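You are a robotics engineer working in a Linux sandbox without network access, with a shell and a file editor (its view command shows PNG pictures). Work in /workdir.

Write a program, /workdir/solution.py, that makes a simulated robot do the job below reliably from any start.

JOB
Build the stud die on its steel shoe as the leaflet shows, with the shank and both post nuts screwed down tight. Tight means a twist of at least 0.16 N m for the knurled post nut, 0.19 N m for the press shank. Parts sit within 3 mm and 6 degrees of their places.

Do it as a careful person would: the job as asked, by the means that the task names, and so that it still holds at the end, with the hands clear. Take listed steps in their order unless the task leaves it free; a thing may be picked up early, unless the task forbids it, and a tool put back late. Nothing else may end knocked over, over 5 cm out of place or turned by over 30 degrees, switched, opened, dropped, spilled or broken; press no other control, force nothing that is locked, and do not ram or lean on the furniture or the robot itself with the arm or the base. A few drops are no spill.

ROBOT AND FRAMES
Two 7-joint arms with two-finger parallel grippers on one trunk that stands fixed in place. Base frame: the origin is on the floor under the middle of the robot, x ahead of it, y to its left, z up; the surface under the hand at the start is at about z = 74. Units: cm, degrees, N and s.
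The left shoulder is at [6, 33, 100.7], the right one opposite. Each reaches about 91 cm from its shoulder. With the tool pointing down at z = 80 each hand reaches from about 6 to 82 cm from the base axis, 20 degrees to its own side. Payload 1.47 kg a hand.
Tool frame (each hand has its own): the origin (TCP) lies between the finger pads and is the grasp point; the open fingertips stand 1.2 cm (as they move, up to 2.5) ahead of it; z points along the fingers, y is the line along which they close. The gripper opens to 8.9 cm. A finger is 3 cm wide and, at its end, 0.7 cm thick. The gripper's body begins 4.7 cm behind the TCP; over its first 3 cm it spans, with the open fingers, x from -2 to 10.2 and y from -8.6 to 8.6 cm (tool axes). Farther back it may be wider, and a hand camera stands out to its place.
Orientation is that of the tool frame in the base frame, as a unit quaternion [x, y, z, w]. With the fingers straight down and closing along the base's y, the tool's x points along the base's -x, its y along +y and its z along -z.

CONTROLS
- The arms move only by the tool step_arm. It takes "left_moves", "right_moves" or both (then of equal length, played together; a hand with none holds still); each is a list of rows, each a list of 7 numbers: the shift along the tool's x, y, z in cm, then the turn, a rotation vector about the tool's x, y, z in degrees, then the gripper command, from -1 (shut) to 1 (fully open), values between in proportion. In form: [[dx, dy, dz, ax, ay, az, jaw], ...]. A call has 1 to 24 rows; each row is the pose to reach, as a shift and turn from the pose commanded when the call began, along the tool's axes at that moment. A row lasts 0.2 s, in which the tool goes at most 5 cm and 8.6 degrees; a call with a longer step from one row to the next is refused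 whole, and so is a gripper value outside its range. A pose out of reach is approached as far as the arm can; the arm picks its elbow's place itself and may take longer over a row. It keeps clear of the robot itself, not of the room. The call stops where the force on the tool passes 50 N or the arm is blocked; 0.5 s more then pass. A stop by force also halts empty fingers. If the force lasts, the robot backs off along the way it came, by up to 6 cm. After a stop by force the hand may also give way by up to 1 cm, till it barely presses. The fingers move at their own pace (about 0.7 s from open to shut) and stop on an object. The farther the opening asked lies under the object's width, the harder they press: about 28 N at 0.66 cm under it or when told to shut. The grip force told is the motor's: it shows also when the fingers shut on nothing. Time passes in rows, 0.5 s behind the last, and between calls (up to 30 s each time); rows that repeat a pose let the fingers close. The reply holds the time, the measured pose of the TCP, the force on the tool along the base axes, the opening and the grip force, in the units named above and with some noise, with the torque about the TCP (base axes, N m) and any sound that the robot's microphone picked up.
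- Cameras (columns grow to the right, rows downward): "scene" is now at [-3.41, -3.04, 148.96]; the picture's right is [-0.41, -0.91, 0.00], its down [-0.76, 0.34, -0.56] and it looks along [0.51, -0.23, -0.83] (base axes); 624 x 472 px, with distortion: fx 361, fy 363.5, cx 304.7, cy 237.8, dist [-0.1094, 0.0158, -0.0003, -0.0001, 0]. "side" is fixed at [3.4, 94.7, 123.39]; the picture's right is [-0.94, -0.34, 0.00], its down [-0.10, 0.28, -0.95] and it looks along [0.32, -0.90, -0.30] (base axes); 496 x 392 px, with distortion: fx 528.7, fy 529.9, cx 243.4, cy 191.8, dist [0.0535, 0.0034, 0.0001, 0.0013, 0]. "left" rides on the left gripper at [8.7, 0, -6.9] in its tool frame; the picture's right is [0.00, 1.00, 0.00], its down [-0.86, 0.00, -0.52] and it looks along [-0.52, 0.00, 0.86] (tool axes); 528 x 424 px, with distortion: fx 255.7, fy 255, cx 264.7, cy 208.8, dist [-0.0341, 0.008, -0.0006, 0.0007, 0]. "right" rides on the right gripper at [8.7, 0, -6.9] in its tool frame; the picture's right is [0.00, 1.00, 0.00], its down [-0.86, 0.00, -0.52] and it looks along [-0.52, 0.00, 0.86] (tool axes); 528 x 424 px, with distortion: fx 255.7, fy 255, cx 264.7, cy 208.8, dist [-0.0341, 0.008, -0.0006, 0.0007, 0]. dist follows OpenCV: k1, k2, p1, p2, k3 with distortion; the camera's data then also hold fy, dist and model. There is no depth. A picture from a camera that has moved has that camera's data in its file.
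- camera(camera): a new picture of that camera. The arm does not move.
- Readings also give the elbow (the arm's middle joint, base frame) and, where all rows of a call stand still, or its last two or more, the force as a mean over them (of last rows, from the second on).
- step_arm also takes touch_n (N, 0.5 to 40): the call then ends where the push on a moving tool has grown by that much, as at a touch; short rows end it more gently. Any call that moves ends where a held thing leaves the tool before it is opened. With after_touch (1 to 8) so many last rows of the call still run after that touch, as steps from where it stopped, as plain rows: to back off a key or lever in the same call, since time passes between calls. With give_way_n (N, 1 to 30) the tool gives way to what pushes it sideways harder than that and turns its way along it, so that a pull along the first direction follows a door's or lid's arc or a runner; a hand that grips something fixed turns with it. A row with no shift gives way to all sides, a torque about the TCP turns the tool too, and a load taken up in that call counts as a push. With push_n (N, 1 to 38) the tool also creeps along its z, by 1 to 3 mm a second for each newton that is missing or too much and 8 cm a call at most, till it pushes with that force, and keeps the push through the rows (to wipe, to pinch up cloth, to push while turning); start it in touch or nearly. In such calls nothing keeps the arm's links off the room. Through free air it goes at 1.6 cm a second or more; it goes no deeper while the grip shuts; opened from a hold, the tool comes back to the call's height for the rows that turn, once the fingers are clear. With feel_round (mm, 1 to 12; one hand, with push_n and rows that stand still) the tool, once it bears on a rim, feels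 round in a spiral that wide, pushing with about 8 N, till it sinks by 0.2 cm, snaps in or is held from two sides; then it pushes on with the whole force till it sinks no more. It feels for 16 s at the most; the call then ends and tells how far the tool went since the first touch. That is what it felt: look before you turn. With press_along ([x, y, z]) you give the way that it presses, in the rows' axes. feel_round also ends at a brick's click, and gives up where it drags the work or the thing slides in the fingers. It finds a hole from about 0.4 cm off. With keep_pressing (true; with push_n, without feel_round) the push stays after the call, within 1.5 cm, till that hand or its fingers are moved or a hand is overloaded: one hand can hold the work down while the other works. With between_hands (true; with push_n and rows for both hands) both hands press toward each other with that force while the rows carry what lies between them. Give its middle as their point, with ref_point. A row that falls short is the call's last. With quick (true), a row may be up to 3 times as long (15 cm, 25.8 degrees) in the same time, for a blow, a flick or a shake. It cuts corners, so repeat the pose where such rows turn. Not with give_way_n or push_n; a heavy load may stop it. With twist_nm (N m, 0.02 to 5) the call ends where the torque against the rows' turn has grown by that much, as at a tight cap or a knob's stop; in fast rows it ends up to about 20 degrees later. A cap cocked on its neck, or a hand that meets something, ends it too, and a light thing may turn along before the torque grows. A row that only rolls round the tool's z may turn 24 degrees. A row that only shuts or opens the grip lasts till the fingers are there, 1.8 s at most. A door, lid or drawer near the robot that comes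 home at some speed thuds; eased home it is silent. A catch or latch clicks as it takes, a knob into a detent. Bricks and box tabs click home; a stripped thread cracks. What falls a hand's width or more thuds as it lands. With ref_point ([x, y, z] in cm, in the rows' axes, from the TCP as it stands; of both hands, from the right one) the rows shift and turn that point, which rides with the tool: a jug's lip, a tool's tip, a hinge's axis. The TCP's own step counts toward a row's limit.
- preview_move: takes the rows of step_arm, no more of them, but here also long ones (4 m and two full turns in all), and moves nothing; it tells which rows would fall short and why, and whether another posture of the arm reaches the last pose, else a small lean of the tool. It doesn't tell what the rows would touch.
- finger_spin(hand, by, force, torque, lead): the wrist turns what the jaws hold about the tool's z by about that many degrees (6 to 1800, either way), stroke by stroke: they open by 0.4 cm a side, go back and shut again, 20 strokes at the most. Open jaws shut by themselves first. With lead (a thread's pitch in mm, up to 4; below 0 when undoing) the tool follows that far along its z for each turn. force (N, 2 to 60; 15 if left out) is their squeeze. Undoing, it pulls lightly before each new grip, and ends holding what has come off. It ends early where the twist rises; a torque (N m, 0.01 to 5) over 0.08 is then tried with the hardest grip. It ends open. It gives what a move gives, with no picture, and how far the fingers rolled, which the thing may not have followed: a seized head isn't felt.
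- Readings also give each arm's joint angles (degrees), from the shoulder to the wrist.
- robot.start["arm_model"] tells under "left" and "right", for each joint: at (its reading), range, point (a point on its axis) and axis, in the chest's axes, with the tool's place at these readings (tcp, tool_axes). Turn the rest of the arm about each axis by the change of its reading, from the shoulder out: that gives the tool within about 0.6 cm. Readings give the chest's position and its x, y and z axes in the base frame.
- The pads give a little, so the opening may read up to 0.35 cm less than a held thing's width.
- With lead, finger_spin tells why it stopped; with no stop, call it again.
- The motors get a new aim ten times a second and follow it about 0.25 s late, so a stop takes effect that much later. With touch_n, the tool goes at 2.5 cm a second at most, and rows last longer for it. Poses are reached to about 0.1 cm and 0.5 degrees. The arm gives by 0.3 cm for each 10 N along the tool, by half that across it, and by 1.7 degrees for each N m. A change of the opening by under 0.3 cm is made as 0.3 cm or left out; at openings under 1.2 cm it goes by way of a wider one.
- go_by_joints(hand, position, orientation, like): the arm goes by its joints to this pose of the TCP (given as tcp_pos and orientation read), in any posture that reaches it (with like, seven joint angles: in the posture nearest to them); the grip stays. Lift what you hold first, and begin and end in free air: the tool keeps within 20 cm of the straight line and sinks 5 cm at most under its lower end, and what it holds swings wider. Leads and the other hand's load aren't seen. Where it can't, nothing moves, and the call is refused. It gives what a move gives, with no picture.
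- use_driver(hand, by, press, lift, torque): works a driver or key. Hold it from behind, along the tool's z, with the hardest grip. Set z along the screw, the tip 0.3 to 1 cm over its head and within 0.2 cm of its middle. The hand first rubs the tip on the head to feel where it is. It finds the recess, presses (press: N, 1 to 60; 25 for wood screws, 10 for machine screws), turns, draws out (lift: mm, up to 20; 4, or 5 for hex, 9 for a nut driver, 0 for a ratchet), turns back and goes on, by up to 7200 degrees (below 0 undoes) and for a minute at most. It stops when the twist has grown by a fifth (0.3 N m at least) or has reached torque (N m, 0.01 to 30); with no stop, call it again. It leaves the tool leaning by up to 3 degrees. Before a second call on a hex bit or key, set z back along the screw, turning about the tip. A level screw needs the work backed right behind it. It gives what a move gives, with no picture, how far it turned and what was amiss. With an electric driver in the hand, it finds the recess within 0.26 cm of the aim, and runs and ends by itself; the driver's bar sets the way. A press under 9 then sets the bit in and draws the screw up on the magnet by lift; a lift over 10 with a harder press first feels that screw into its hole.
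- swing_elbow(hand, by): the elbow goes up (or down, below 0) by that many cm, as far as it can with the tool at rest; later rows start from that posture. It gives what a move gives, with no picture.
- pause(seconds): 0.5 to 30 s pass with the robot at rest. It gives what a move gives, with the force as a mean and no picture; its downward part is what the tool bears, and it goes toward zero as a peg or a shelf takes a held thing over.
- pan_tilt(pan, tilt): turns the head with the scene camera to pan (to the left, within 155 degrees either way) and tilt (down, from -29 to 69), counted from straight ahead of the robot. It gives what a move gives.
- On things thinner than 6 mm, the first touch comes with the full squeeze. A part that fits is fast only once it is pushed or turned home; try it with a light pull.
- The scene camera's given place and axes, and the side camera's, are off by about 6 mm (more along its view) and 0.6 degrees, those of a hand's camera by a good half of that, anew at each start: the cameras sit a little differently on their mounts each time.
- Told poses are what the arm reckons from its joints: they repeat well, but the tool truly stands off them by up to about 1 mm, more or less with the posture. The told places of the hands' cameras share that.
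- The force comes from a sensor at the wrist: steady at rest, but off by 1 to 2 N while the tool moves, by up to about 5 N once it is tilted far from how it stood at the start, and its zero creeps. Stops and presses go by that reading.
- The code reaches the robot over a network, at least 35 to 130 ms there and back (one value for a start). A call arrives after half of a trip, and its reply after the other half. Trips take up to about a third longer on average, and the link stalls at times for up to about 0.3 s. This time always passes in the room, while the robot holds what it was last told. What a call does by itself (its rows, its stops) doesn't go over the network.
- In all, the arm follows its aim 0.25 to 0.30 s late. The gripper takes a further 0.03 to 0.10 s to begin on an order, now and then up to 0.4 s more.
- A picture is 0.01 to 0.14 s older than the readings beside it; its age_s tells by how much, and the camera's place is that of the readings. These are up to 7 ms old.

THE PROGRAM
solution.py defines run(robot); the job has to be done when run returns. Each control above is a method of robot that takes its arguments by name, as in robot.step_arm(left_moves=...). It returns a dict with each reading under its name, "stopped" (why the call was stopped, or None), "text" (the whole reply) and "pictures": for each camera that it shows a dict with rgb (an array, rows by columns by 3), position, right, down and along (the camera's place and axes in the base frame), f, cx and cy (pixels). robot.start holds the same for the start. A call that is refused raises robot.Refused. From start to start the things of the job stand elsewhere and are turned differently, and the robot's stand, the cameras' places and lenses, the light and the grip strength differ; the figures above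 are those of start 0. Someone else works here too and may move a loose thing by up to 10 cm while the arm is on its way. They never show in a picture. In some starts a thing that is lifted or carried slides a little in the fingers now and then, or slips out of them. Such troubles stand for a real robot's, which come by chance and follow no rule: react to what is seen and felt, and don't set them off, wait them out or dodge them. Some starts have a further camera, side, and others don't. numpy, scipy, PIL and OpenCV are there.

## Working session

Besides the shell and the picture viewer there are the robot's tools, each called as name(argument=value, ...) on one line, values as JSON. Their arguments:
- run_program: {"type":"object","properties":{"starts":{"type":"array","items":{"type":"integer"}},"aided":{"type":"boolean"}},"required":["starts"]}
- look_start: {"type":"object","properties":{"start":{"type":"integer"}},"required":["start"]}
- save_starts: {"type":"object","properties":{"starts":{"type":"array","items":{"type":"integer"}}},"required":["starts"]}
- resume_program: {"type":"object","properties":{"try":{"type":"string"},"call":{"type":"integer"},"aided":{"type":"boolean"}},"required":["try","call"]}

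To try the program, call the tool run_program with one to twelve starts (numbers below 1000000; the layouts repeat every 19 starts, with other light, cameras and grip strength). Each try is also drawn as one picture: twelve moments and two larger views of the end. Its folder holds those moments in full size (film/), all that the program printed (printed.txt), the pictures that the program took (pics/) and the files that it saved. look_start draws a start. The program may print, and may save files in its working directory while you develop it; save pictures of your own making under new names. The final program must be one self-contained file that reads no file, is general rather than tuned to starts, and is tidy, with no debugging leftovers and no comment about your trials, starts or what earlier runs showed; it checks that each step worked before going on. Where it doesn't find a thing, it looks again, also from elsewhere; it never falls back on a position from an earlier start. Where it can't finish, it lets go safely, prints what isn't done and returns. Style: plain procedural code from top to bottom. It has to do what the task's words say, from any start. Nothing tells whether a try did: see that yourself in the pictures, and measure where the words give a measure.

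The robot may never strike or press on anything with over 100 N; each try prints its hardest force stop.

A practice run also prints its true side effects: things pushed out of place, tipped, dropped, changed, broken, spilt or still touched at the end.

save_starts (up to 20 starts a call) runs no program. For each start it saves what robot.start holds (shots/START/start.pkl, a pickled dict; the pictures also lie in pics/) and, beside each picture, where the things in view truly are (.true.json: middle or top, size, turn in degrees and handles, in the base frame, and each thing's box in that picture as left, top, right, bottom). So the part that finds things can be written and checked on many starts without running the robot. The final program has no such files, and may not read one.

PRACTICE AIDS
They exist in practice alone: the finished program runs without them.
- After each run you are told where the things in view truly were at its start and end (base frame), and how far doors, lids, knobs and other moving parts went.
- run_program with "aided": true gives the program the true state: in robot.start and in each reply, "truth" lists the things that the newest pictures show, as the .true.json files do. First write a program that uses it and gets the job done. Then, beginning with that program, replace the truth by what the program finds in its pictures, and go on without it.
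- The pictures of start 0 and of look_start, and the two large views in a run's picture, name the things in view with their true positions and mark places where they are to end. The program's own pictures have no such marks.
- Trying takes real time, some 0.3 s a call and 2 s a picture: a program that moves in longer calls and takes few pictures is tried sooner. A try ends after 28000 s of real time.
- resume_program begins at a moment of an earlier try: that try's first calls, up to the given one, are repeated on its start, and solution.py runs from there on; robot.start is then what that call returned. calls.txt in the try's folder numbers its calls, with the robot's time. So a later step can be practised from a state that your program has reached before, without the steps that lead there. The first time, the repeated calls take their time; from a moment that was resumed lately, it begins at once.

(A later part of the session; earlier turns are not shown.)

run_program(starts=[86,87,88,89], aided=true)

```text
start 86: the program ran to its end; ended at 1420 s after 612 calls; force stops 0; side effects: die collar1 is still touched; picture: runs/022_start86/film.png
truly, at the start (base frame, cm): bronze pilot middle [61.4, 22.1, 75.6], turned -79.0 degrees; nest pin middle [52.0, 12.0, 76.0], turned -90.0 degrees; nest pin middle [52.0, 8.0, 76.0], turned -90.0 degrees; nest pin middle [52.0, 4.0, 76.0], turned -90.0 degrees; nest pin middle [52.0, 0.0, 76.0], turned -90.0 degrees; punch plate middle [37.0, -25.7, 76.1], turned -87.0 degrees; keeper plate middle [37.2, -51.0, 74.5], turned -64.0 degrees; anvil middle [44.1, 6.6, 75.3], turned 9.0 degrees; stop collar middle [46.4, -9.0, 75.3], turned 47.0 degrees; die spring middle [56.4, -57.6, 76.2], turned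 -161.0 degrees; punch middle [56.0, 12.0, 76.7], turned -90.0 degrees; headed dowel middle [56.0, 4.0, 76.4], turned -90.0 degrees; anvil middle [35.8, -8.4, 75.3], turned 53.0 degrees; stop collar middle [57.2, -18.9, 75.3], turned 114.0 degrees; die spring middle [63.1, -35.6, 76.2], turned 18.0 degrees; punch middle [56.0, 8.0, 76.7], turned -90.0 degrees
truly, at the end (base frame, cm): bronze pilot middle [43.1, 8.0, 75.6], turned -158.0 degrees; nest pin middle [52.0, 12.0, 76.0], turned -90.0 degrees; nest pin middle [52.0, 8.0, 76.0], turned -90.0 degrees; nest pin middle [63.2, -9.9, 75.7], turned -79.0 degrees; nest pin middle [52.0, 0.0, 76.0], turned -90.0 degrees; punch plate middle [37.0, -25.7, 76.1], turned -87.0 degrees; keeper plate middle [37.2, -51.0, 74.5], turned -64.0 degrees; anvil middle [41.1, 0.0, 75.3], turned -131.0 degrees; stop collar middle [46.4, -9.0, 75.3], turned 47.0 degrees; die spring middle [56.4, -57.6, 76.2], turned -161.0 degrees; punch middle [64.7, -20.6, 76.4], turned -132.0 degrees; headed dowel middle [53.0, -7.9, 76.1], turned -132.0 degrees; anvil middle [35.8, -8.4, 75.3], turned 53.0 degrees; stop collar middle [59.6, -44.6, 81.5], turned -41.0 degrees; die spring middle [63.1, -35.6, 76.2], turned 18.0 degrees; punch middle [56.0, 8.0, 76.7], turned -90.0 degrees
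FAILED nest pin AssertionError() ; looking again / AssertionError / FAILED headed dowel AssertionError() ; looking again / AssertionError / FAILED punch Trouble('the part slipped out of the fingers') ; looking again / die.Trouble: the part slipped out of the fingers / FAILED stop collar OutOfReach('the right arm fell short') ; looking again / die.OutOfReach: the right arm fell short / die.OutOfReach: the right arm fell short / Not fitted: anvil, anvil, bronze pilot, nest pin, nest pin, nest pin,

start 87: the program ran to its end; ended at 2148 s after 929 calls; force stops 0; side effects: none; picture: runs/022_start87/film.png
truly, at the start (base frame, cm): bronze pilot middle [47.7, 2.5, 75.6], turned -153.0 degrees; nest pin middle [42.0, 32.0, 76.0], turned -90.0 degrees; nest pin middle [42.0, 28.0, 76.0], turned -90.0 degrees; nest pin middle [42.0, 24.0, 76.0], turned -90.0 degrees; nest pin middle [42.0, 20.0, 76.0], turned -90.0 degrees; punch plate middle [28.2, 0.3, 76.1], turned -98.0 degrees; keeper plate middle [44.8, -25.6, 74.5], turned 42.0 degrees; anvil middle [37.3, 18.5, 75.3], turned 61.0 degrees; stop collar middle [24.7, 15.6, 75.3], turned -112.0 degrees; die spring middle [50.1, -4.8, 76.2], turned -98.0 degrees; punch middle [46.0, 32.0, 76.7], turned -90.0 degrees; headed dowel middle [46.0, 24.0, 76.4], turned -90.0 degrees; anvil middle [53.5, 16.4, 75.3], turned -119.0 degrees; stop collar middle [27.2, 25.6, 75.3], turned 62.0 degrees; die spring middle [49.0, -9.9, 76.2], turned 177.0 degrees; punch middle [46.0, 28.0, 76.7], turned -90.0 degrees
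truly, at the end (base frame, cm): bronze pilot middle [53.3, 6.3, 76.2], turned 40.0 degrees; nest pin middle [42.0, 32.0, 76.0], turned -90.0 degrees; nest pin middle [42.0, 28.0, 76.0], turned -90.0 degrees; nest pin middle [41.1, 12.2, 75.7], turned -48.0 degrees; nest pin middle [42.0, 20.0, 76.0], turned -90.0 degrees; punch plate middle [28.2, 0.3, 76.1], turned -98.0 degrees; keeper plate middle [44.8, -25.6, 74.5], turned 42.0 degrees; anvil middle [32.9, 18.1, 75.1], turned -88.0 degrees; stop collar middle [25.0, 18.1, 75.3], turned -111.0 degrees; die spring middle [50.1, -4.8, 76.2], turned -98.0 degrees; punch middle [60.5, -25.3, 74.9], turned 176.0 degrees; headed dowel middle [47.1, 12.0, 76.1], turned -113.0 degrees; anvil middle [53.5, 16.4, 75.3], turned -119.0 degrees; stop collar middle [27.2, 25.6, 75.3], turned 62.0 degrees; die spring middle [57.0, -7.9, 76.2], turned -40.0 degrees; punch middle [46.0, 28.0, 76.7], turned -90.0 degrees
FAILED anvil OutOfReach('the right arm fell short') ; looking again / die.OutOfReach: the right arm fell short / FAILED nest pin AssertionError() ; looking again / AssertionError / FAILED bronze pilot Trouble('the bronze pilot is not where it was') ; looking again / die.Trouble: the bronze pilot is not where it was / FAILED headed dowel AssertionError() ; looking again / AssertionError / FAILED punch Trouble('the punch was not gripped') ; looking again / die.Trouble: the punch was not gripped /

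start 88: the program ran to its end; ended at 1588 s after 709 calls; force stops 0; side effects: none; picture: runs/022_start88/film.png
truly, at the start (base frame, cm): bronze pilot middle [65.4, -28.7, 75.6], turned 104.0 degrees; nest pin middle [57.0, 12.0, 76.0], turned -90.0 degrees; nest pin middle [57.0, 8.0, 76.0], turned -90.0 degrees; nest pin middle [57.0, 4.0, 76.0], turned -90.0 degrees; nest pin middle [57.0, 0.0, 76.0], turned -90.0 degrees; punch plate middle [43.9, -22.7, 76.1], turned -89.0 degrees; keeper plate middle [41.7, -43.6, 74.5], turned 113.0 degrees; anvil middle [66.0, -20.5, 75.3], turned -81.0 degrees; stop collar middle [41.0, -5.5, 75.3], turned -91.0 degrees; die spring middle [66.2, -38.9, 76.2], turned 165.0 degrees; punch middle [61.0, 12.0, 76.7], turned -90.0 degrees; headed dowel middle [61.0, 4.0, 76.4], turned -90.0 degrees; anvil middle [63.6, -9.8, 75.3], turned 24.0 degrees; stop collar middle [47.5, 7.2, 75.3], turned -81.0 degrees; die spring middle [58.1, -50.0, 76.2], turned -78.0 degrees; punch middle [61.0, 8.0, 76.7], turned -90.0 degrees
truly, at the end (base frame, cm): bronze pilot middle [68.0, -28.1, 75.6], turned 138.0 degrees; nest pin middle [57.0, 12.0, 76.0], turned -90.0 degrees; nest pin middle [57.0, 8.0, 76.0], turned -90.0 degrees; nest pin middle [56.1, -7.9, 75.7], turned -74.0 degrees; nest pin middle [57.0, 0.0, 76.0], turned -90.0 degrees; punch plate middle [43.9, -22.7, 76.1], turned -89.0 degrees; keeper plate middle [41.7, -43.6, 74.5], turned 113.0 degrees; anvil middle [66.0, -20.5, 75.3], turned -81.0 degrees; stop collar middle [44.1, 16.0, 75.3], turned 11.0 degrees; die spring middle [66.2, -38.9, 76.2], turned 165.0 degrees; punch middle [46.4, -0.9, 74.9], turned -134.0 degrees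; headed dowel middle [62.0, -8.0, 76.1], turned -146.0 degrees; anvil middle [50.0, -6.1, 75.3], turned 61.0 degrees; stop collar middle [47.5, 7.2, 75.3], turned -81.0 degrees; die spring middle [62.1, -48.0, 76.2], turned -87.0 degrees; punch middle [61.0, 8.0, 76.7], turned -90.0 degrees
FAILED nest pin AssertionError() ; looking again / AssertionError / FAILED bronze pilot AssertionError() ; looking again / AssertionError / FAILED shank OutOfReach('the right arm fell short') ; looking again / die.OutOfReach: the right arm fell short / FAILED headed dowel AssertionError() ; looking again / AssertionError / FAILED punch Trouble('the punch was not gripped') ; looking again / die.Trouble: the punch was not gripped / FAILED post nut Trouble('the post nut was not gripped') ; looking

start 89: the program ran to its end; ended at 1635 s after 738 calls; force stops 0; side effects: none; picture: runs/022_start89/film.png
truly, at the start (base frame, cm): bronze pilot middle [63.8, -18.8, 75.6], turned 94.0 degrees; nest pin middle [52.0, 12.0, 76.0], turned -90.0 degrees; nest pin middle [52.0, 8.0, 76.0], turned -90.0 degrees; nest pin middle [52.0, 4.0, 76.0], turned -90.0 degrees; nest pin middle [52.0, 0.0, 76.0], turned -90.0 degrees; punch plate middle [36.6, -27.2, 76.1], turned -94.0 degrees; keeper plate middle [57.5, -74.2, 74.5], turned 167.0 degrees; anvil middle [39.5, -4.6, 75.3], turned -34.0 degrees; stop collar middle [34.1, -0.5, 75.3], turned 0.0 degrees; die spring middle [60.7, -36.7, 76.2], turned 49.0 degrees; punch middle [56.0, 12.0, 76.7], turned -90.0 degrees; headed dowel middle [56.0, 4.0, 76.4], turned -90.0 degrees; anvil middle [44.3, 19.4, 75.3], turned -70.0 degrees; stop collar middle [62.0, -3.7, 75.3], turned -168.0 degrees; die spring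 middle [56.9, -51.2, 76.2], turned 83.0 degrees; punch middle [56.0, 8.0, 76.7], turned -90.0 degrees
truly, at the end (base frame, cm): bronze pilot middle [63.1, -23.8, 76.2], turned -81.0 degrees; nest pin middle [52.0, 12.0, 76.0], turned -90.0 degrees; nest pin middle [51.1, -8.0, 75.7], turned -71.0 degrees; nest pin middle [52.0, 4.0, 76.0], turned -90.0 degrees; nest pin middle [52.0, 0.0, 76.0], turned -90.0 degrees; punch plate middle [36.6, -27.2, 76.1], turned -94.0 degrees; keeper plate middle [57.5, -74.2, 74.5], turned 167.0 degrees; anvil middle [39.5, -4.6, 75.3], turned -34.0 degrees; stop collar middle [45.1, -2.1, 75.3], turned 44.0 degrees; die spring middle [60.7, -36.7, 76.2], turned 49.0 degrees; punch middle [56.0, 12.0, 76.7], turned -90.0 degrees; headed dowel middle [62.5, -9.6, 74.7], turned -166.0 degrees; anvil middle [43.1, 3.8, 75.3], turned -57.0 degrees; stop collar middle [62.0, -3.7, 75.3], turned -168.0 degrees; die spring middle [59.0, -47.9, 76.2], turned 86.0 degrees; punch middle [64.1, -13.5, 74.9], turned -134.0 degrees
FAILED nest pin AssertionError() ; looking again / AssertionError / FAILED bronze pilot Trouble('the bronze pilot is not where it was') ; looking again / die.Trouble: the bronze pilot is not where it was / FAILED headed dowel AssertionError() ; looking again / AssertionError / FAILED punch Trouble('the punch was not gripped') ; looking again / die.Trouble: the punch was not gripped / Not fitted: anvil, anvil, bronze pilot, nest pin, nest pin, nest pin, nest pin, stop colla
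```

```bash
cd /workdir; ls; cat build.sh; wc -l src/*.py die.py
```

```text
__pycache__
ba.py
build.sh
die.py
dv.py
e1.py
e2.py
e3.py
e4.py
e5.py
e6.py
ed.py
fit2.py
flip.py
hs.py
inject.py
kin.py
lib.py
lv.py
mont.py
pics
rec.py
rp.py
runs
sc.py
scatter.py
shots
solution.py
src
start0
t1.py
t10.py
t11.py
t12.py
t13.py
t14.py
t15.py
t16.py
t17.py
t18.py
t19.py
t2.py
t20.py
t21.py
t22.py
t23.py
t24.py
t25.py
t26.py
t27.py
t28.py
t29.py
t3.py
t4.py
t5.py
t6.py
t7.py
t8.py
t9.py
tmp
cd /workdir && cat src/[a-z]_*.py > die.py
   272 src/a_base.py
   204 src/b_see.py
   142 src/c_shapes.py
   409 src/d_survey.py
   614 src/e_handle.py
  1641 die.py
  3282 total
```

```bash
cd /workdir; cat src/a_base.py src/b_see.py
```

```text
"""Builds the stud die on its shoe, step by step as the leaflet shows.

The hand cameras are first calibrated on the shoe's pockets and on their own
fingers, and the table is surveyed. Each part is then looked at from close by,
gripped, measured in the fingers against its seat, lowered by touch and checked.
Lengths are in cm and angles in degrees. A tool pose is a position, a yaw (at 0
the camera is on the robot's side) and a tilt (above 0 the camera's side is up).
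"""
from contextlib import suppress
from itertools import islice, product
from types import SimpleNamespace as Record

import cv2
import numpy as np
from scipy.ndimage import maximum_filter1d
from scipy.optimize import least_squares
from scipy.spatial.transform import Rotation

TABLE = 74.0
HANDS = ("right", "left")
CHEST = np.array([0.0, 0.0, 100.7])
SHOULDER = {"right": np.array([6.0, -33.0, 100.7]), "left": np.array([6.0, 33.0, 100.7])}
MIRROR = {"right": 1, "left": -1}
OPEN = 8.88
HIGH = 105.0
UP = np.array([0.0, 0.0, 1.0])
CAMERA_AT = np.array([8.664, 0.0, -6.923])
CAMERA_AXES = np.array([[0.0, 1.0, 0.0], [-0.85591, 0.0, -0.51713], [-0.51713, 0.0, 0.85591]])


class Trouble(Exception):
    """A step did not go as it should."""


class OutOfReach(Trouble):
    """The arm fell short of a pose."""


class Hopeless(Exception):
    """The job cannot be finished."""


# ---------------------------------------------------------------- geometry

def wrap(angle):
    return (angle + 180.0) % 360.0 - 180.0


def turned(vector):
    """The rotation matrix of a rotation vector."""
    return cv2.Rodrigues(np.radians(np.asarray(vector, float)))[0]


def heading(angle):
    return np.array([np.cos(np.radians(angle)), np.sin(np.radians(angle)), 0.0])


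def at_height(point, z):
    return np.array([point[0], point[1], z], float)


def distance(a, b):
    """The distance between two points as seen from above."""
    return float(np.hypot(a[0] - b[0], a[1] - b[1]))


def bearing(hand, point):
    return np.degrees(np.arctan2(point[1] - SHOULDER[hand][1], point[0] - SHOULDER[hand][0]))


def tool_axes(yaw, tilt):
    return turned([0, 0, yaw]) @ turned([0, tilt, 0]) @ np.diag([-1.0, 1.0, -1.0])


def wrist_turn(hand, point, yaw):
    """How far the last joint stands from its middle with the tool at this yaw."""
    return wrap(bearing(hand, point) - yaw - 180.0)


def fingertip(opening):
    """How far the fingertips stand ahead of the TCP."""
    return np.sqrt(5.5 ** 2 - (opening / 2 - 0.9) ** 2) - 2.97


def reaches(hand, position, yaw, tilt):
    """Whether the arm gets its wrist to where this tool pose needs it."""
    along = tool_axes(yaw, tilt)[:, 2]
    flange = position - 26.9 * along - SHOULDER[hand]
    across = flange - (flange @ along) * along
    return 15.0 < np.linalg.norm(flange - 7.6 * across / np.linalg.norm(across)) < 64.0


def within_reach(hand, position, turn, tilt):
    """The nearest position on the way to the shoulder that the tool reaches, and the yaw there."""
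    yaw = bearing(hand, position) - 180.0 - turn
    position = np.array(position, float)
    while distance(position, SHOULDER[hand]) > 30 and not reaches(hand, position, yaw, tilt):
        position -= heading(bearing(hand, position))
    return position, yaw


def arm_at(model, angles):
    """The tool's position and axes, and the joints' points and axes, at these joint angles."""
    turn, shift, points, axes = np.eye(3), CHEST, [], []
    for point, axis, change in zip(model["point"], model["axis"], angles - model["at"]):
        points.append(turn @ point + shift)
        axes.append(turn @ axis)
        step = turned(change * axes[-1])
        turn, shift = step @ turn, step @ (shift - points[-1]) + points[-1]
    return turn @ model["tcp"] + shift, turn @ np.transpose(model["tool_axes"]), np.array(points), np.array(axes)


def box_points(x, y, z, spacing=0.4):
    """Points all over the faces of a box given by its three ranges."""
    ticks = [np.linspace(low, high, int(np.ceil((high - low) / spacing)) + 1) for low, high in (x, y, z)]
    points = np.stack(np.meshgrid(*ticks, indexing="ij"), -1)
    outer = np.ones(points.shape[:3], bool)
    outer[1:-1, 1:-1, 1:-1] = False
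    return points[outer]


def box_round(shape, margin=0.0, spacing=99.0):
    """Points on the box that holds a shape which stands at the origin; by default just its corners."""
    x, y = shape.length / 2 + margin, shape.width / 2 + margin
    return box_points((-x, x), (-y, y), (0, shape.height + margin), spacing)


def finger_boxes(opening):
    """Boxes in the tool frame that hold the fingers and their links."""
    tip, half = fingertip(opening), opening / 2
    boxes = []
    for wide, thick, z in ((1.6, 0.7, (tip - 1.0, tip)), (1.6, 1.35, (tip - 3.2, tip - 1.0)),
                           (1.7, 2.4, (tip - 4.6, tip - 3.2)), (1.7, 3.3, (tip - 5.6, tip - 4.6)),
                           (2.0, min(5.0, 8.7 - half), (-8.5, tip - 5.6))):
        boxes += [((-wide, wide), (half, half + thick), z), ((-wide, wide), (-half - thick, -half), z)]
    return boxes


# ------------------------------------------------------------------ motion

def tcp(job, hand):
    return np.array(job.reading[hand + "_tcp_pos"], float)


def read_pose(job, hand):
    return tcp(job, hand), Rotation.from_quat(job.reading[hand + "_orientation"]).as_matrix()


def attitude(axes):
    """The yaw and tilt of a tool's axes."""
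    yaw = np.degrees(np.arctan2(-axes[0, 1], axes[1, 1]))
    return yaw, np.degrees(np.arctan2(-axes[:, 2] @ heading(yaw), -axes[2, 2]))


def opening_of(job, hand):
    return job.reading[hand + "_grip_width"]


def command(job, control, **arguments):
    """Works one of the robot's controls and keeps its readings."""
    try:
        job.reading = getattr(job.robot, control)(**arguments)
    except job.robot.Refused as refusal:
        raise Trouble("%s was refused: %s" % (control, refusal)) from None


def follow(job, hand, poses, **options):
    """Plays (position, axes) poses as rows; tells whether a touch or a force stopped them.

    Rows count from the pose last commanded, which is reckoned in job.aim and drawn toward the readings.
    """
    jaw = float(np.clip(job.opening[hand] / (OPEN / 2) - 1, -1, 1))
    for first in range(0, len(poses), 24):
        batch, (origin, axes) = poses[first:first + 24], job.aim[hand]
        rows = [[*(axes.T @ (position - origin)).tolist(),
                 *Rotation.from_matrix(axes.T @ aim).as_rotvec(degrees=True).tolist(), jaw] for position, aim in batch]
        command(job, "step_arm", **{hand + "_moves": rows}, **options)
        job.aim[hand] = read_pose(job, hand)
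        if "left the tool" in job.reading["text"]:
            job.held = None
            raise Trouble("the part slipped out of the fingers")
        if "out of reach" in job.reading["text"]:
            raise OutOfReach("the %s arm fell short" % hand)
        job.aim[hand] = batch[-1]
        if job.reading["stopped"]:
            position, axes = min(batch, key=lambda pose: np.linalg.norm(pose[0] - tcp(job, hand)))
            job.aim[hand] = at_height(position, tcp(job, hand)[2]), axes
            break
    (position, axes), (seen_position, seen_axes) = job.aim[hand], read_pose(job, hand)
    shift, turn = seen_position - position, Rotation.from_matrix(axes.T @ seen_axes).as_rotvec(degrees=True)
    if np.linalg.norm(shift) > 0.3 or np.linalg.norm(turn) > 1.2:
        job.aim[hand] = seen_position, seen_axes
    elif "touch_n" not in options:
        job.aim[hand] = position + 0.35 * shift, axes @ turned(0.25 * turn)
    return bool(job.reading["stopped"])


def stances_between(hand, start, goal, stride):
    """Stances, each a (position, turn, tilt), on the line from one to another and near enough together to be rows."""
    yaws = [bearing(hand, position) - 180.0 - turn for position, turn, _ in (start, goal)]
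    count = int(max(1, np.ceil(np.linalg.norm(goal[0] - start[0]) / stride),
                    np.ceil(np.hypot(yaws[1] - yaws[0], goal[2] - start[2]) / 8.0)))
    return [(position, bearing(hand, position) - 180.0 - yaw, tilt) for position, yaw, tilt in
            zip(*(np.linspace(first, last, count + 1)[1:] for first, last in ((start[0], goal[0]), yaws, (start[2], goal[2]))))]


def pose_of(hand, position, turn, tilt):
    return position, tool_axes(bearing(hand, position) - 180.0 - turn, tilt)


def poses_through(hand, corners, stride=4.8):
    """The (position, axes) poses along straight lines from stance to stance."""
    return [pose_of(hand, *between) for first, second in zip(corners, corners[1:])
            for between in stances_between(hand, first, second, stride)]


def straight_path(job, hand, position, yaw, tilt, stride=4.5):
    return poses_through(hand, [stance(job, hand), (np.array(position, float), wrist_turn(hand, position, yaw), tilt)], stride)


def stance(job, hand):
    """The tool's present (position, turn, tilt)."""
    position, (yaw, tilt) = job.aim[hand][0], attitude(job.aim[hand][1])
    last_joint = job.reading[hand + "_joint angles"][6] * MIRROR[hand]
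    return position, last_joint + wrap(wrist_turn(hand, position, yaw) - last_joint), tilt


def pass_through(job, hand, poses):
    """Plays poses that lie in free air, and lets the tool come to rest at the last."""
    if follow(job, hand, poses + poses[-1:] * 2):
        raise Trouble("the %s arm was stopped on its way: %s" % (hand, job.reading["stopped"]))


def glide(job, hand, position, yaw, tilt, stride=4.5):
    """Moves the tool in a straight line through free air."""
    pass_through(job, hand, straight_path(job, hand, position, yaw, tilt, stride))


def unfold(job, hand, position, turn, tilt):
    """Goes by the joints to a stance in free air, or as near as it can be reached, with the elbow above the arm's line."""
    position, yaw = within_reach(hand, position, turn, tilt)
    wrist = position - 26.9 * tool_axes(yaw, tilt)[:, 2]
    command(job, "go_by_joints", hand=hand, position=position.tolist(),
            orientation=Rotation.from_matrix(tool_axes(yaw, tilt)).as_quat().tolist(),
            like=[float(MIRROR[hand] * bearing(hand, wrist)), -10, 0, 115, 0, 65, float(MIRROR[hand] * turn)])
    job.aim[hand] = read_pose(job, hand)


def rise(job, hand, z):
    """Takes the tool up to a height, or as far as the arm gets; it draws back only where the reach asks for that."""
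    position, turn, tilt = stance(job, hand)
    if position[2] < z - 0.5:
        heights = np.linspace(position[2], z, int((z - position[2]) / 4.0) + 2)[1:]
        corners = [(within_reach(hand, at_height(position, height), turn, tilt)[0], turn, tilt) for height in heights]
        with suppress(OutOfReach):
            pass_through(job, hand, poses_through(hand, [(position, turn, tilt)] + corners))


def winds_up(job, hand, poses):
    """Whether following these poses would twist the arm toward a joint's end or swing its elbow toward the wall."""
    angles = np.array(job.reading[hand + "_joint angles"], float)
    for position, axes in poses:
        for _ in range(3):
            now, now_axes, points, joint_axes = arm_at(job.robot.start["arm_model"][hand], angles)
            error = np.concatenate([(position - now) / 100, Rotation.from_matrix(axes @ now_axes.T).as_rotvec()])
            rates = np.vstack([np.cross(joint_axes, (now - points) / 100).T, joint_axes.T])
            angles = angles + np.degrees(rates.T @ np.linalg.solve(rates @ rates.T + 1e-6 * np.eye(6), error))
        if (np.abs(angles[::2]) > (150, 150, 150, 173)).any() or points[3, 1] < job.wall + 15.0:
            return True
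    return abs(angles[2]) > (115 if job.held else 65)


# ------------------------------------------------------------------ seeing

def look(job, hand):
    """A picture from a hand's camera, freed of distortion, with its colours set against the wood's."""
    picture = job.robot.camera(camera=hand)["pictures"][hand]
    lens = np.array([[picture["f"], 0, picture["cx"]], [0, picture["fy"], picture["cy"]], [0, 0, 1]], float)
    rows, columns = picture["rgb"].shape[:2]
    maps = cv2.initUndistortRectifyMap(lens, np.array(picture["dist"], float), None, lens, (columns, rows), cv2.CV_32F)
    image = cv2.GaussianBlur(cv2.remap(picture["rgb"].astype(np.float32) / 255, *maps, cv2.INTER_CUBIC), (0, 0), 0.7)
    seen_axes = np.array([picture["right"], picture["down"], picture["along"]], float)
    view = Record(hand=hand, lens=lens, image=image, mount=job.mount[hand], position=tcp(job, hand),
                  axes=Rotation.from_matrix(seen_axes.T @ CAMERA_AXES).as_matrix())

    free = np.zeros((rows, columns), np.uint8)
    free[3:rows - 34, 3:-3] = 1
    for x, y, z in finger_boxes(opening_of(job, hand)):
        corners = box_points((x[0] - 0.1, x[1] + 0.1), (y[0] - 0.1, y[1] + 0.1), z, 9) @ view.axes.T + view.position
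        cv2.fillConvexPoly(free, cv2.convexHull(project(view, corners).astype(np.int32)), 0)
    view.free = free

    logs = np.log(np.maximum(image, 0) + 0.03)
    warmth, redness = logs[..., 0] - logs[..., 2], logs[..., 0] - logs[..., 1]
    wood = (free > 0) & (warmth > 0.45) & (redness > 0.2 * warmth) & (redness < 0.55 * warmth)
    if wood.mean() > 0.04:
        job.wood[hand] = np.median(logs[wood], 0)
    pixels = np.stack([*np.meshgrid(np.arange(columns), np.arange(rows)), np.ones((rows, columns))], -1)
    rays = pixels @ np.linalg.inv(lens).T @ seen_axes
    steepness = np.clip(-rays[..., 2] / np.linalg.norm(rays, axis=2), 0, 1)
    view.layers = np.dstack([logs - job.wood[hand], free * steepness ** 4]).astype(np.float32)
    globals().get("VIEWS", []).append(view)  # DEV
    return view


def camera_matrix(view, mount=None):
    """The 3 x 4 projection of a view; mount is the camera's shift and turn on the gripper."""
    mount = view.mount if mount is None else mount
    axes = CAMERA_AXES @ turned(mount[3:]).T @ view.axes.T
    return view.lens @ np.column_stack([axes, -axes @ (view.position + view.axes @ (CAMERA_AT + mount[:3]))])


def project(view, points, mount=None):
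    matrix = camera_matrix(view, mount)
    scaled = points @ matrix[:, :3].T + matrix[:, 3]
    return scaled[:, :2] / np.maximum(scaled[:, 2:], 1e-3)


def blank_out(views, points):
    """Has views disregard what lies behind the convex hull of some points."""
    for view in views:
        ahead = points[points @ camera_matrix(view)[2, :3] + camera_matrix(view)[2, 3] > 1.0]
        if len(ahead):
            cv2.fillConvexPoly(view.free, cv2.convexHull(project(view, ahead).astype(np.int32)), 0)
            view.layers[..., 3] *= view.free


def from_above(view, z, corner, size, cell):
    """A view's colours and weights on a level grid at height z; columns run along x, rows along y."""
    grid = np.array([[cell, 0, corner[0]], [0, cell, corner[1]], [0, 0, z], [0, 0, 1]])
    return cv2.warpPerspective(view.layers, camera_matrix(view) @ grid, size,
                               flags=cv2.INTER_LINEAR | cv2.WARP_INVERSE_MAP)


def likeness(colours, tint):
    """How much colours, given as logarithms against the wood's, look like a named tint: 0 to 1."""
    light = colours.mean(-1)
    cool, red = colours[..., 2] - colours[..., 0], colours[..., 0] - colours[..., 1]
    if tint == "wood":
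        margin = np.minimum(np.minimum((0.24 - np.abs(cool)) / 0.1, (0.13 - np.abs(red)) / 0.06), (light + 0.8) / 0.2)
    elif tint == "steel":
        margin = np.minimum((cool - 0.15) / 0.2, (1.2 - cool) / 0.2)
    elif tint == "dark":
        margin = np.minimum((-0.25 - light) / 0.3, (1.2 - cool) / 0.2)
    elif tint == "blue":
        margin = (cool - 0.9) / 0.3
    elif tint == "red":
        margin = (red - 0.25) / 0.2
    else:
        margin = np.minimum((0.05 - cool) / 0.15 + np.maximum(light, 0) / 0.15, (0.15 - red) / 0.1)
    return np.clip(margin, 0, 1)


def evidence(views, z, corner, size, cell, tint):
    """Edge directions (as doubled angles) and a tint's likeness at height z, as a mean over views."""
    total, weight = np.zeros((size[1], size[0], 3), np.float32), np.full((size[1], size[0], 1), 0.02, np.float32)
    for view in views:
        patch = from_above(view, z, corner, size, cell)
        share = cv2.erode(patch[..., 3], np.ones((3, 3)))[..., None]
        if share.any():
            height = view.position[2] + 8.0 - z
            dx, dy = (cv2.Sobel(patch, -1, *order, scale=height / (2040 * cell))[..., :3] for order in ((1, 0), (0, 1)))
            xx, yy, xy = (dx * dx).sum(2), (dy * dy).sum(2), (dx * dy).sum(2)
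            strength = xx + yy + 0.05 ** 2
            total += share * np.dstack([(xx - yy) / strength, 2 * xy / strength, likeness(patch[..., :3], tint)])
            weight += share
    return total / weight


def ring(x, y, z, radius, count=None):
    """Edge samples of a level circle: rows of a point and a tangent."""
    angles = np.linspace(0, 2 * np.pi, count or int(16 + 12 * radius), endpoint=False)
    cos, sin, flat = np.cos(angles), np.sin(angles), np.zeros(len(angles))
    return np.column_stack([x + radius * cos, y + radius * sin, z + flat, -sin, cos, flat])


def segment(start, end, count):
    start, end = np.array(start, float), np.array(end, float)
    return np.column_stack([np.linspace(start, end, count), np.tile((end - start) / np.linalg.norm(end - start), (count, 1))])


def outline(length, width, z, inset=0.5):
    """Edge samples of a level rectangle that is long along x, without its corners."""
    x, y = length / 2, width / 2
    sides = [segment((inset - x, sign * y, z), (x - inset, sign * y, z), int(2 * length)) for sign in (1, -1)]
    ends = [segment((sign * x, inset - y, z), (sign * x, y - inset, z), int(4 * width)) for sign in (1, -1)]
    return np.vstack(sides + ends)


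def placed(edges, position, axes):
    return np.column_stack([edges[:, :3] @ axes.T + position, edges[:, 3:] @ axes.T])


def search(views, shape, centre, span, floor=TABLE, yaws=None, cell=None, count=1):
    """The best places of a shape that rests on a floor, within span of centre: records, best first."""
    yaws, cell = shape.yaws if yaws is None else yaws, cell or shape.cell
    margin = int(np.linalg.norm(np.vstack([shape.edges, shape.around])[:, :2], axis=1).max() / cell) + 2
    half = np.ceil(np.broadcast_to(span, 2) / cell).astype(int)
    corner = np.array(centre[:2]) - (half + margin) * cell
    size = tuple(int(value) for value in 2 * (half + margin) + 1)
    field = evidence(views, floor + shape.edges[0, 2], corner, size, cell, shape.tint)
    scores = []
    for yaw in yaws:
        template = np.zeros((2 * margin + 1, 2 * margin + 1, 3), np.float32)
        edges, face, around = (placed(samples, 0, turned([0, 0, yaw])) for samples in (shape.edges, shape.face, shape.around))
        doubled = -(edges[:, 3] + 1j * edges[:, 4]) ** 2 * 0.7 / len(edges)
        for samples, channel, value in ((edges, 0, doubled.real), (edges, 1, doubled.imag), (face, 2, 0.3 / len(face)),
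                                        (around, 2, -0.4 / max(len(around), 1))):
            column, row = (np.round(samples[:, :2] / cell).astype(int) + margin).T
            np.add.at(template, (row, column, channel), value)
        scores.append(cv2.matchTemplate(field, template, cv2.TM_CCORR))
    best, best_yaw = np.max(scores, 0), np.argmax(scores, 0)
    found = []
    for _ in range(count):
        row, column = np.unravel_index(best.argmax(), best.shape)
        found.append(Record(score=float(best[row, column]), yaw=float(yaws[best_yaw[row, column]]),
                            position=at_height(corner + (np.array([column, row]) + margin) * cell, floor)))
        cv2.circle(best, (int(column), int(row)), int(2.0 / cell), -1.0, -1)
    return found


def nearest_edges(view, pixels, normals, reach, polarity):
    """The strongest edge within reach of each pixel along its normal, and whether there is one.

    Where polarity is not 0 it tells whether the picture has to get brighter or darker along the normal.
    """
    steps = np.arange(-reach - 1, reach + 1.01, 0.25)
    lines = pixels[:, None] + steps[None, :, None] * normals[:, None]
    tangents = (normals @ [[0, 1], [-1, 0]])[:, None]
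    profiles = sum(cv2.remap(view.image, (lines + side * tangents).astype(np.float32), None, cv2.INTER_CUBIC)
                   for side in (-1, 0, 1)) / 3
    slopes = profiles[:, 4:] - profiles[:, :-4]
    strength = np.linalg.norm(slopes, axis=2) * (np.reshape(polarity, (-1, 1)) * slopes.sum(2) >= 0)
    peak, each = np.clip(strength.argmax(1), 2, strength.shape[1] - 3), np.arange(len(pixels))
    before, top, after = (strength[each, peak + shift] for shift in (-2, 0, 2))
    offsets = steps[2:-2][peak] + 0.25 * (before - after) / np.minimum(before - 2 * top + after, -1e-9)
    return pixels + offsets[:, None] * normals, (top > before) & (top > after) & (top > 0.012)


def fit_edges(views, model, guess, spread, reaches=(3, 2, 1.5), polarity=0, on_fingers=False):
    """Fits a model's numbers to the edges in views; gives them and the share of its edges that is seen.

    model(numbers, view) gives the edge samples and the camera's mount; spread is how far each
    number is expected to lie from its guess.
    """
    guess, spread = np.array(guess, float), np.array(spread, float)

    def misses(change):
        parts = []
        for view, (edge, normal, good) in zip(views, sightings):
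            edges, mount = model(guess + change * spread, view)
            parts.append(((project(view, edges[good, :3], mount) - edge[good]) * normal[good]).sum(1))
        return np.concatenate(parts)

    def costs(change):
        errors = misses(change)
        return np.concatenate([np.sign(errors) * scale * np.sqrt(np.log1p((errors / scale) ** 2)), 0.7 * change])

    change = np.zeros(len(guess))
    for reach in reaches:
        sightings, visible, scale = [], 0, max(0.3, reach / 4)
        for view in views:
            edges, mount = model(guess + change * spread, view)
            pixels = project(view, edges[:, :3], mount)
            normal = (project(view, edges[:, :3] + 0.01 * edges[:, 3:], mount) - pixels) @ [[0, -1], [1, 0]]
            normal /= np.linalg.norm(normal, axis=1, keepdims=True) + 1e-12
            edge, good = nearest_edges(view, pixels, normal, reach, polarity)
            clipped = np.clip(pixels, 0, np.array(view.free.shape[::-1]) - 1)
            column, row = clipped.astype(int).T
            inside = (clipped == pixels).all(1) if on_fingers else view.free[row, column] > 0
            sightings.append((edge, normal, good & inside))
            visible += inside.sum()
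        change = least_squares(costs, change, method="lm", diff_step=None, max_nfev=60 * len(guess)).x
    return guess + change * spread, float((np.abs(misses(change)) < 0.8).sum() / max(visible, 10))
```

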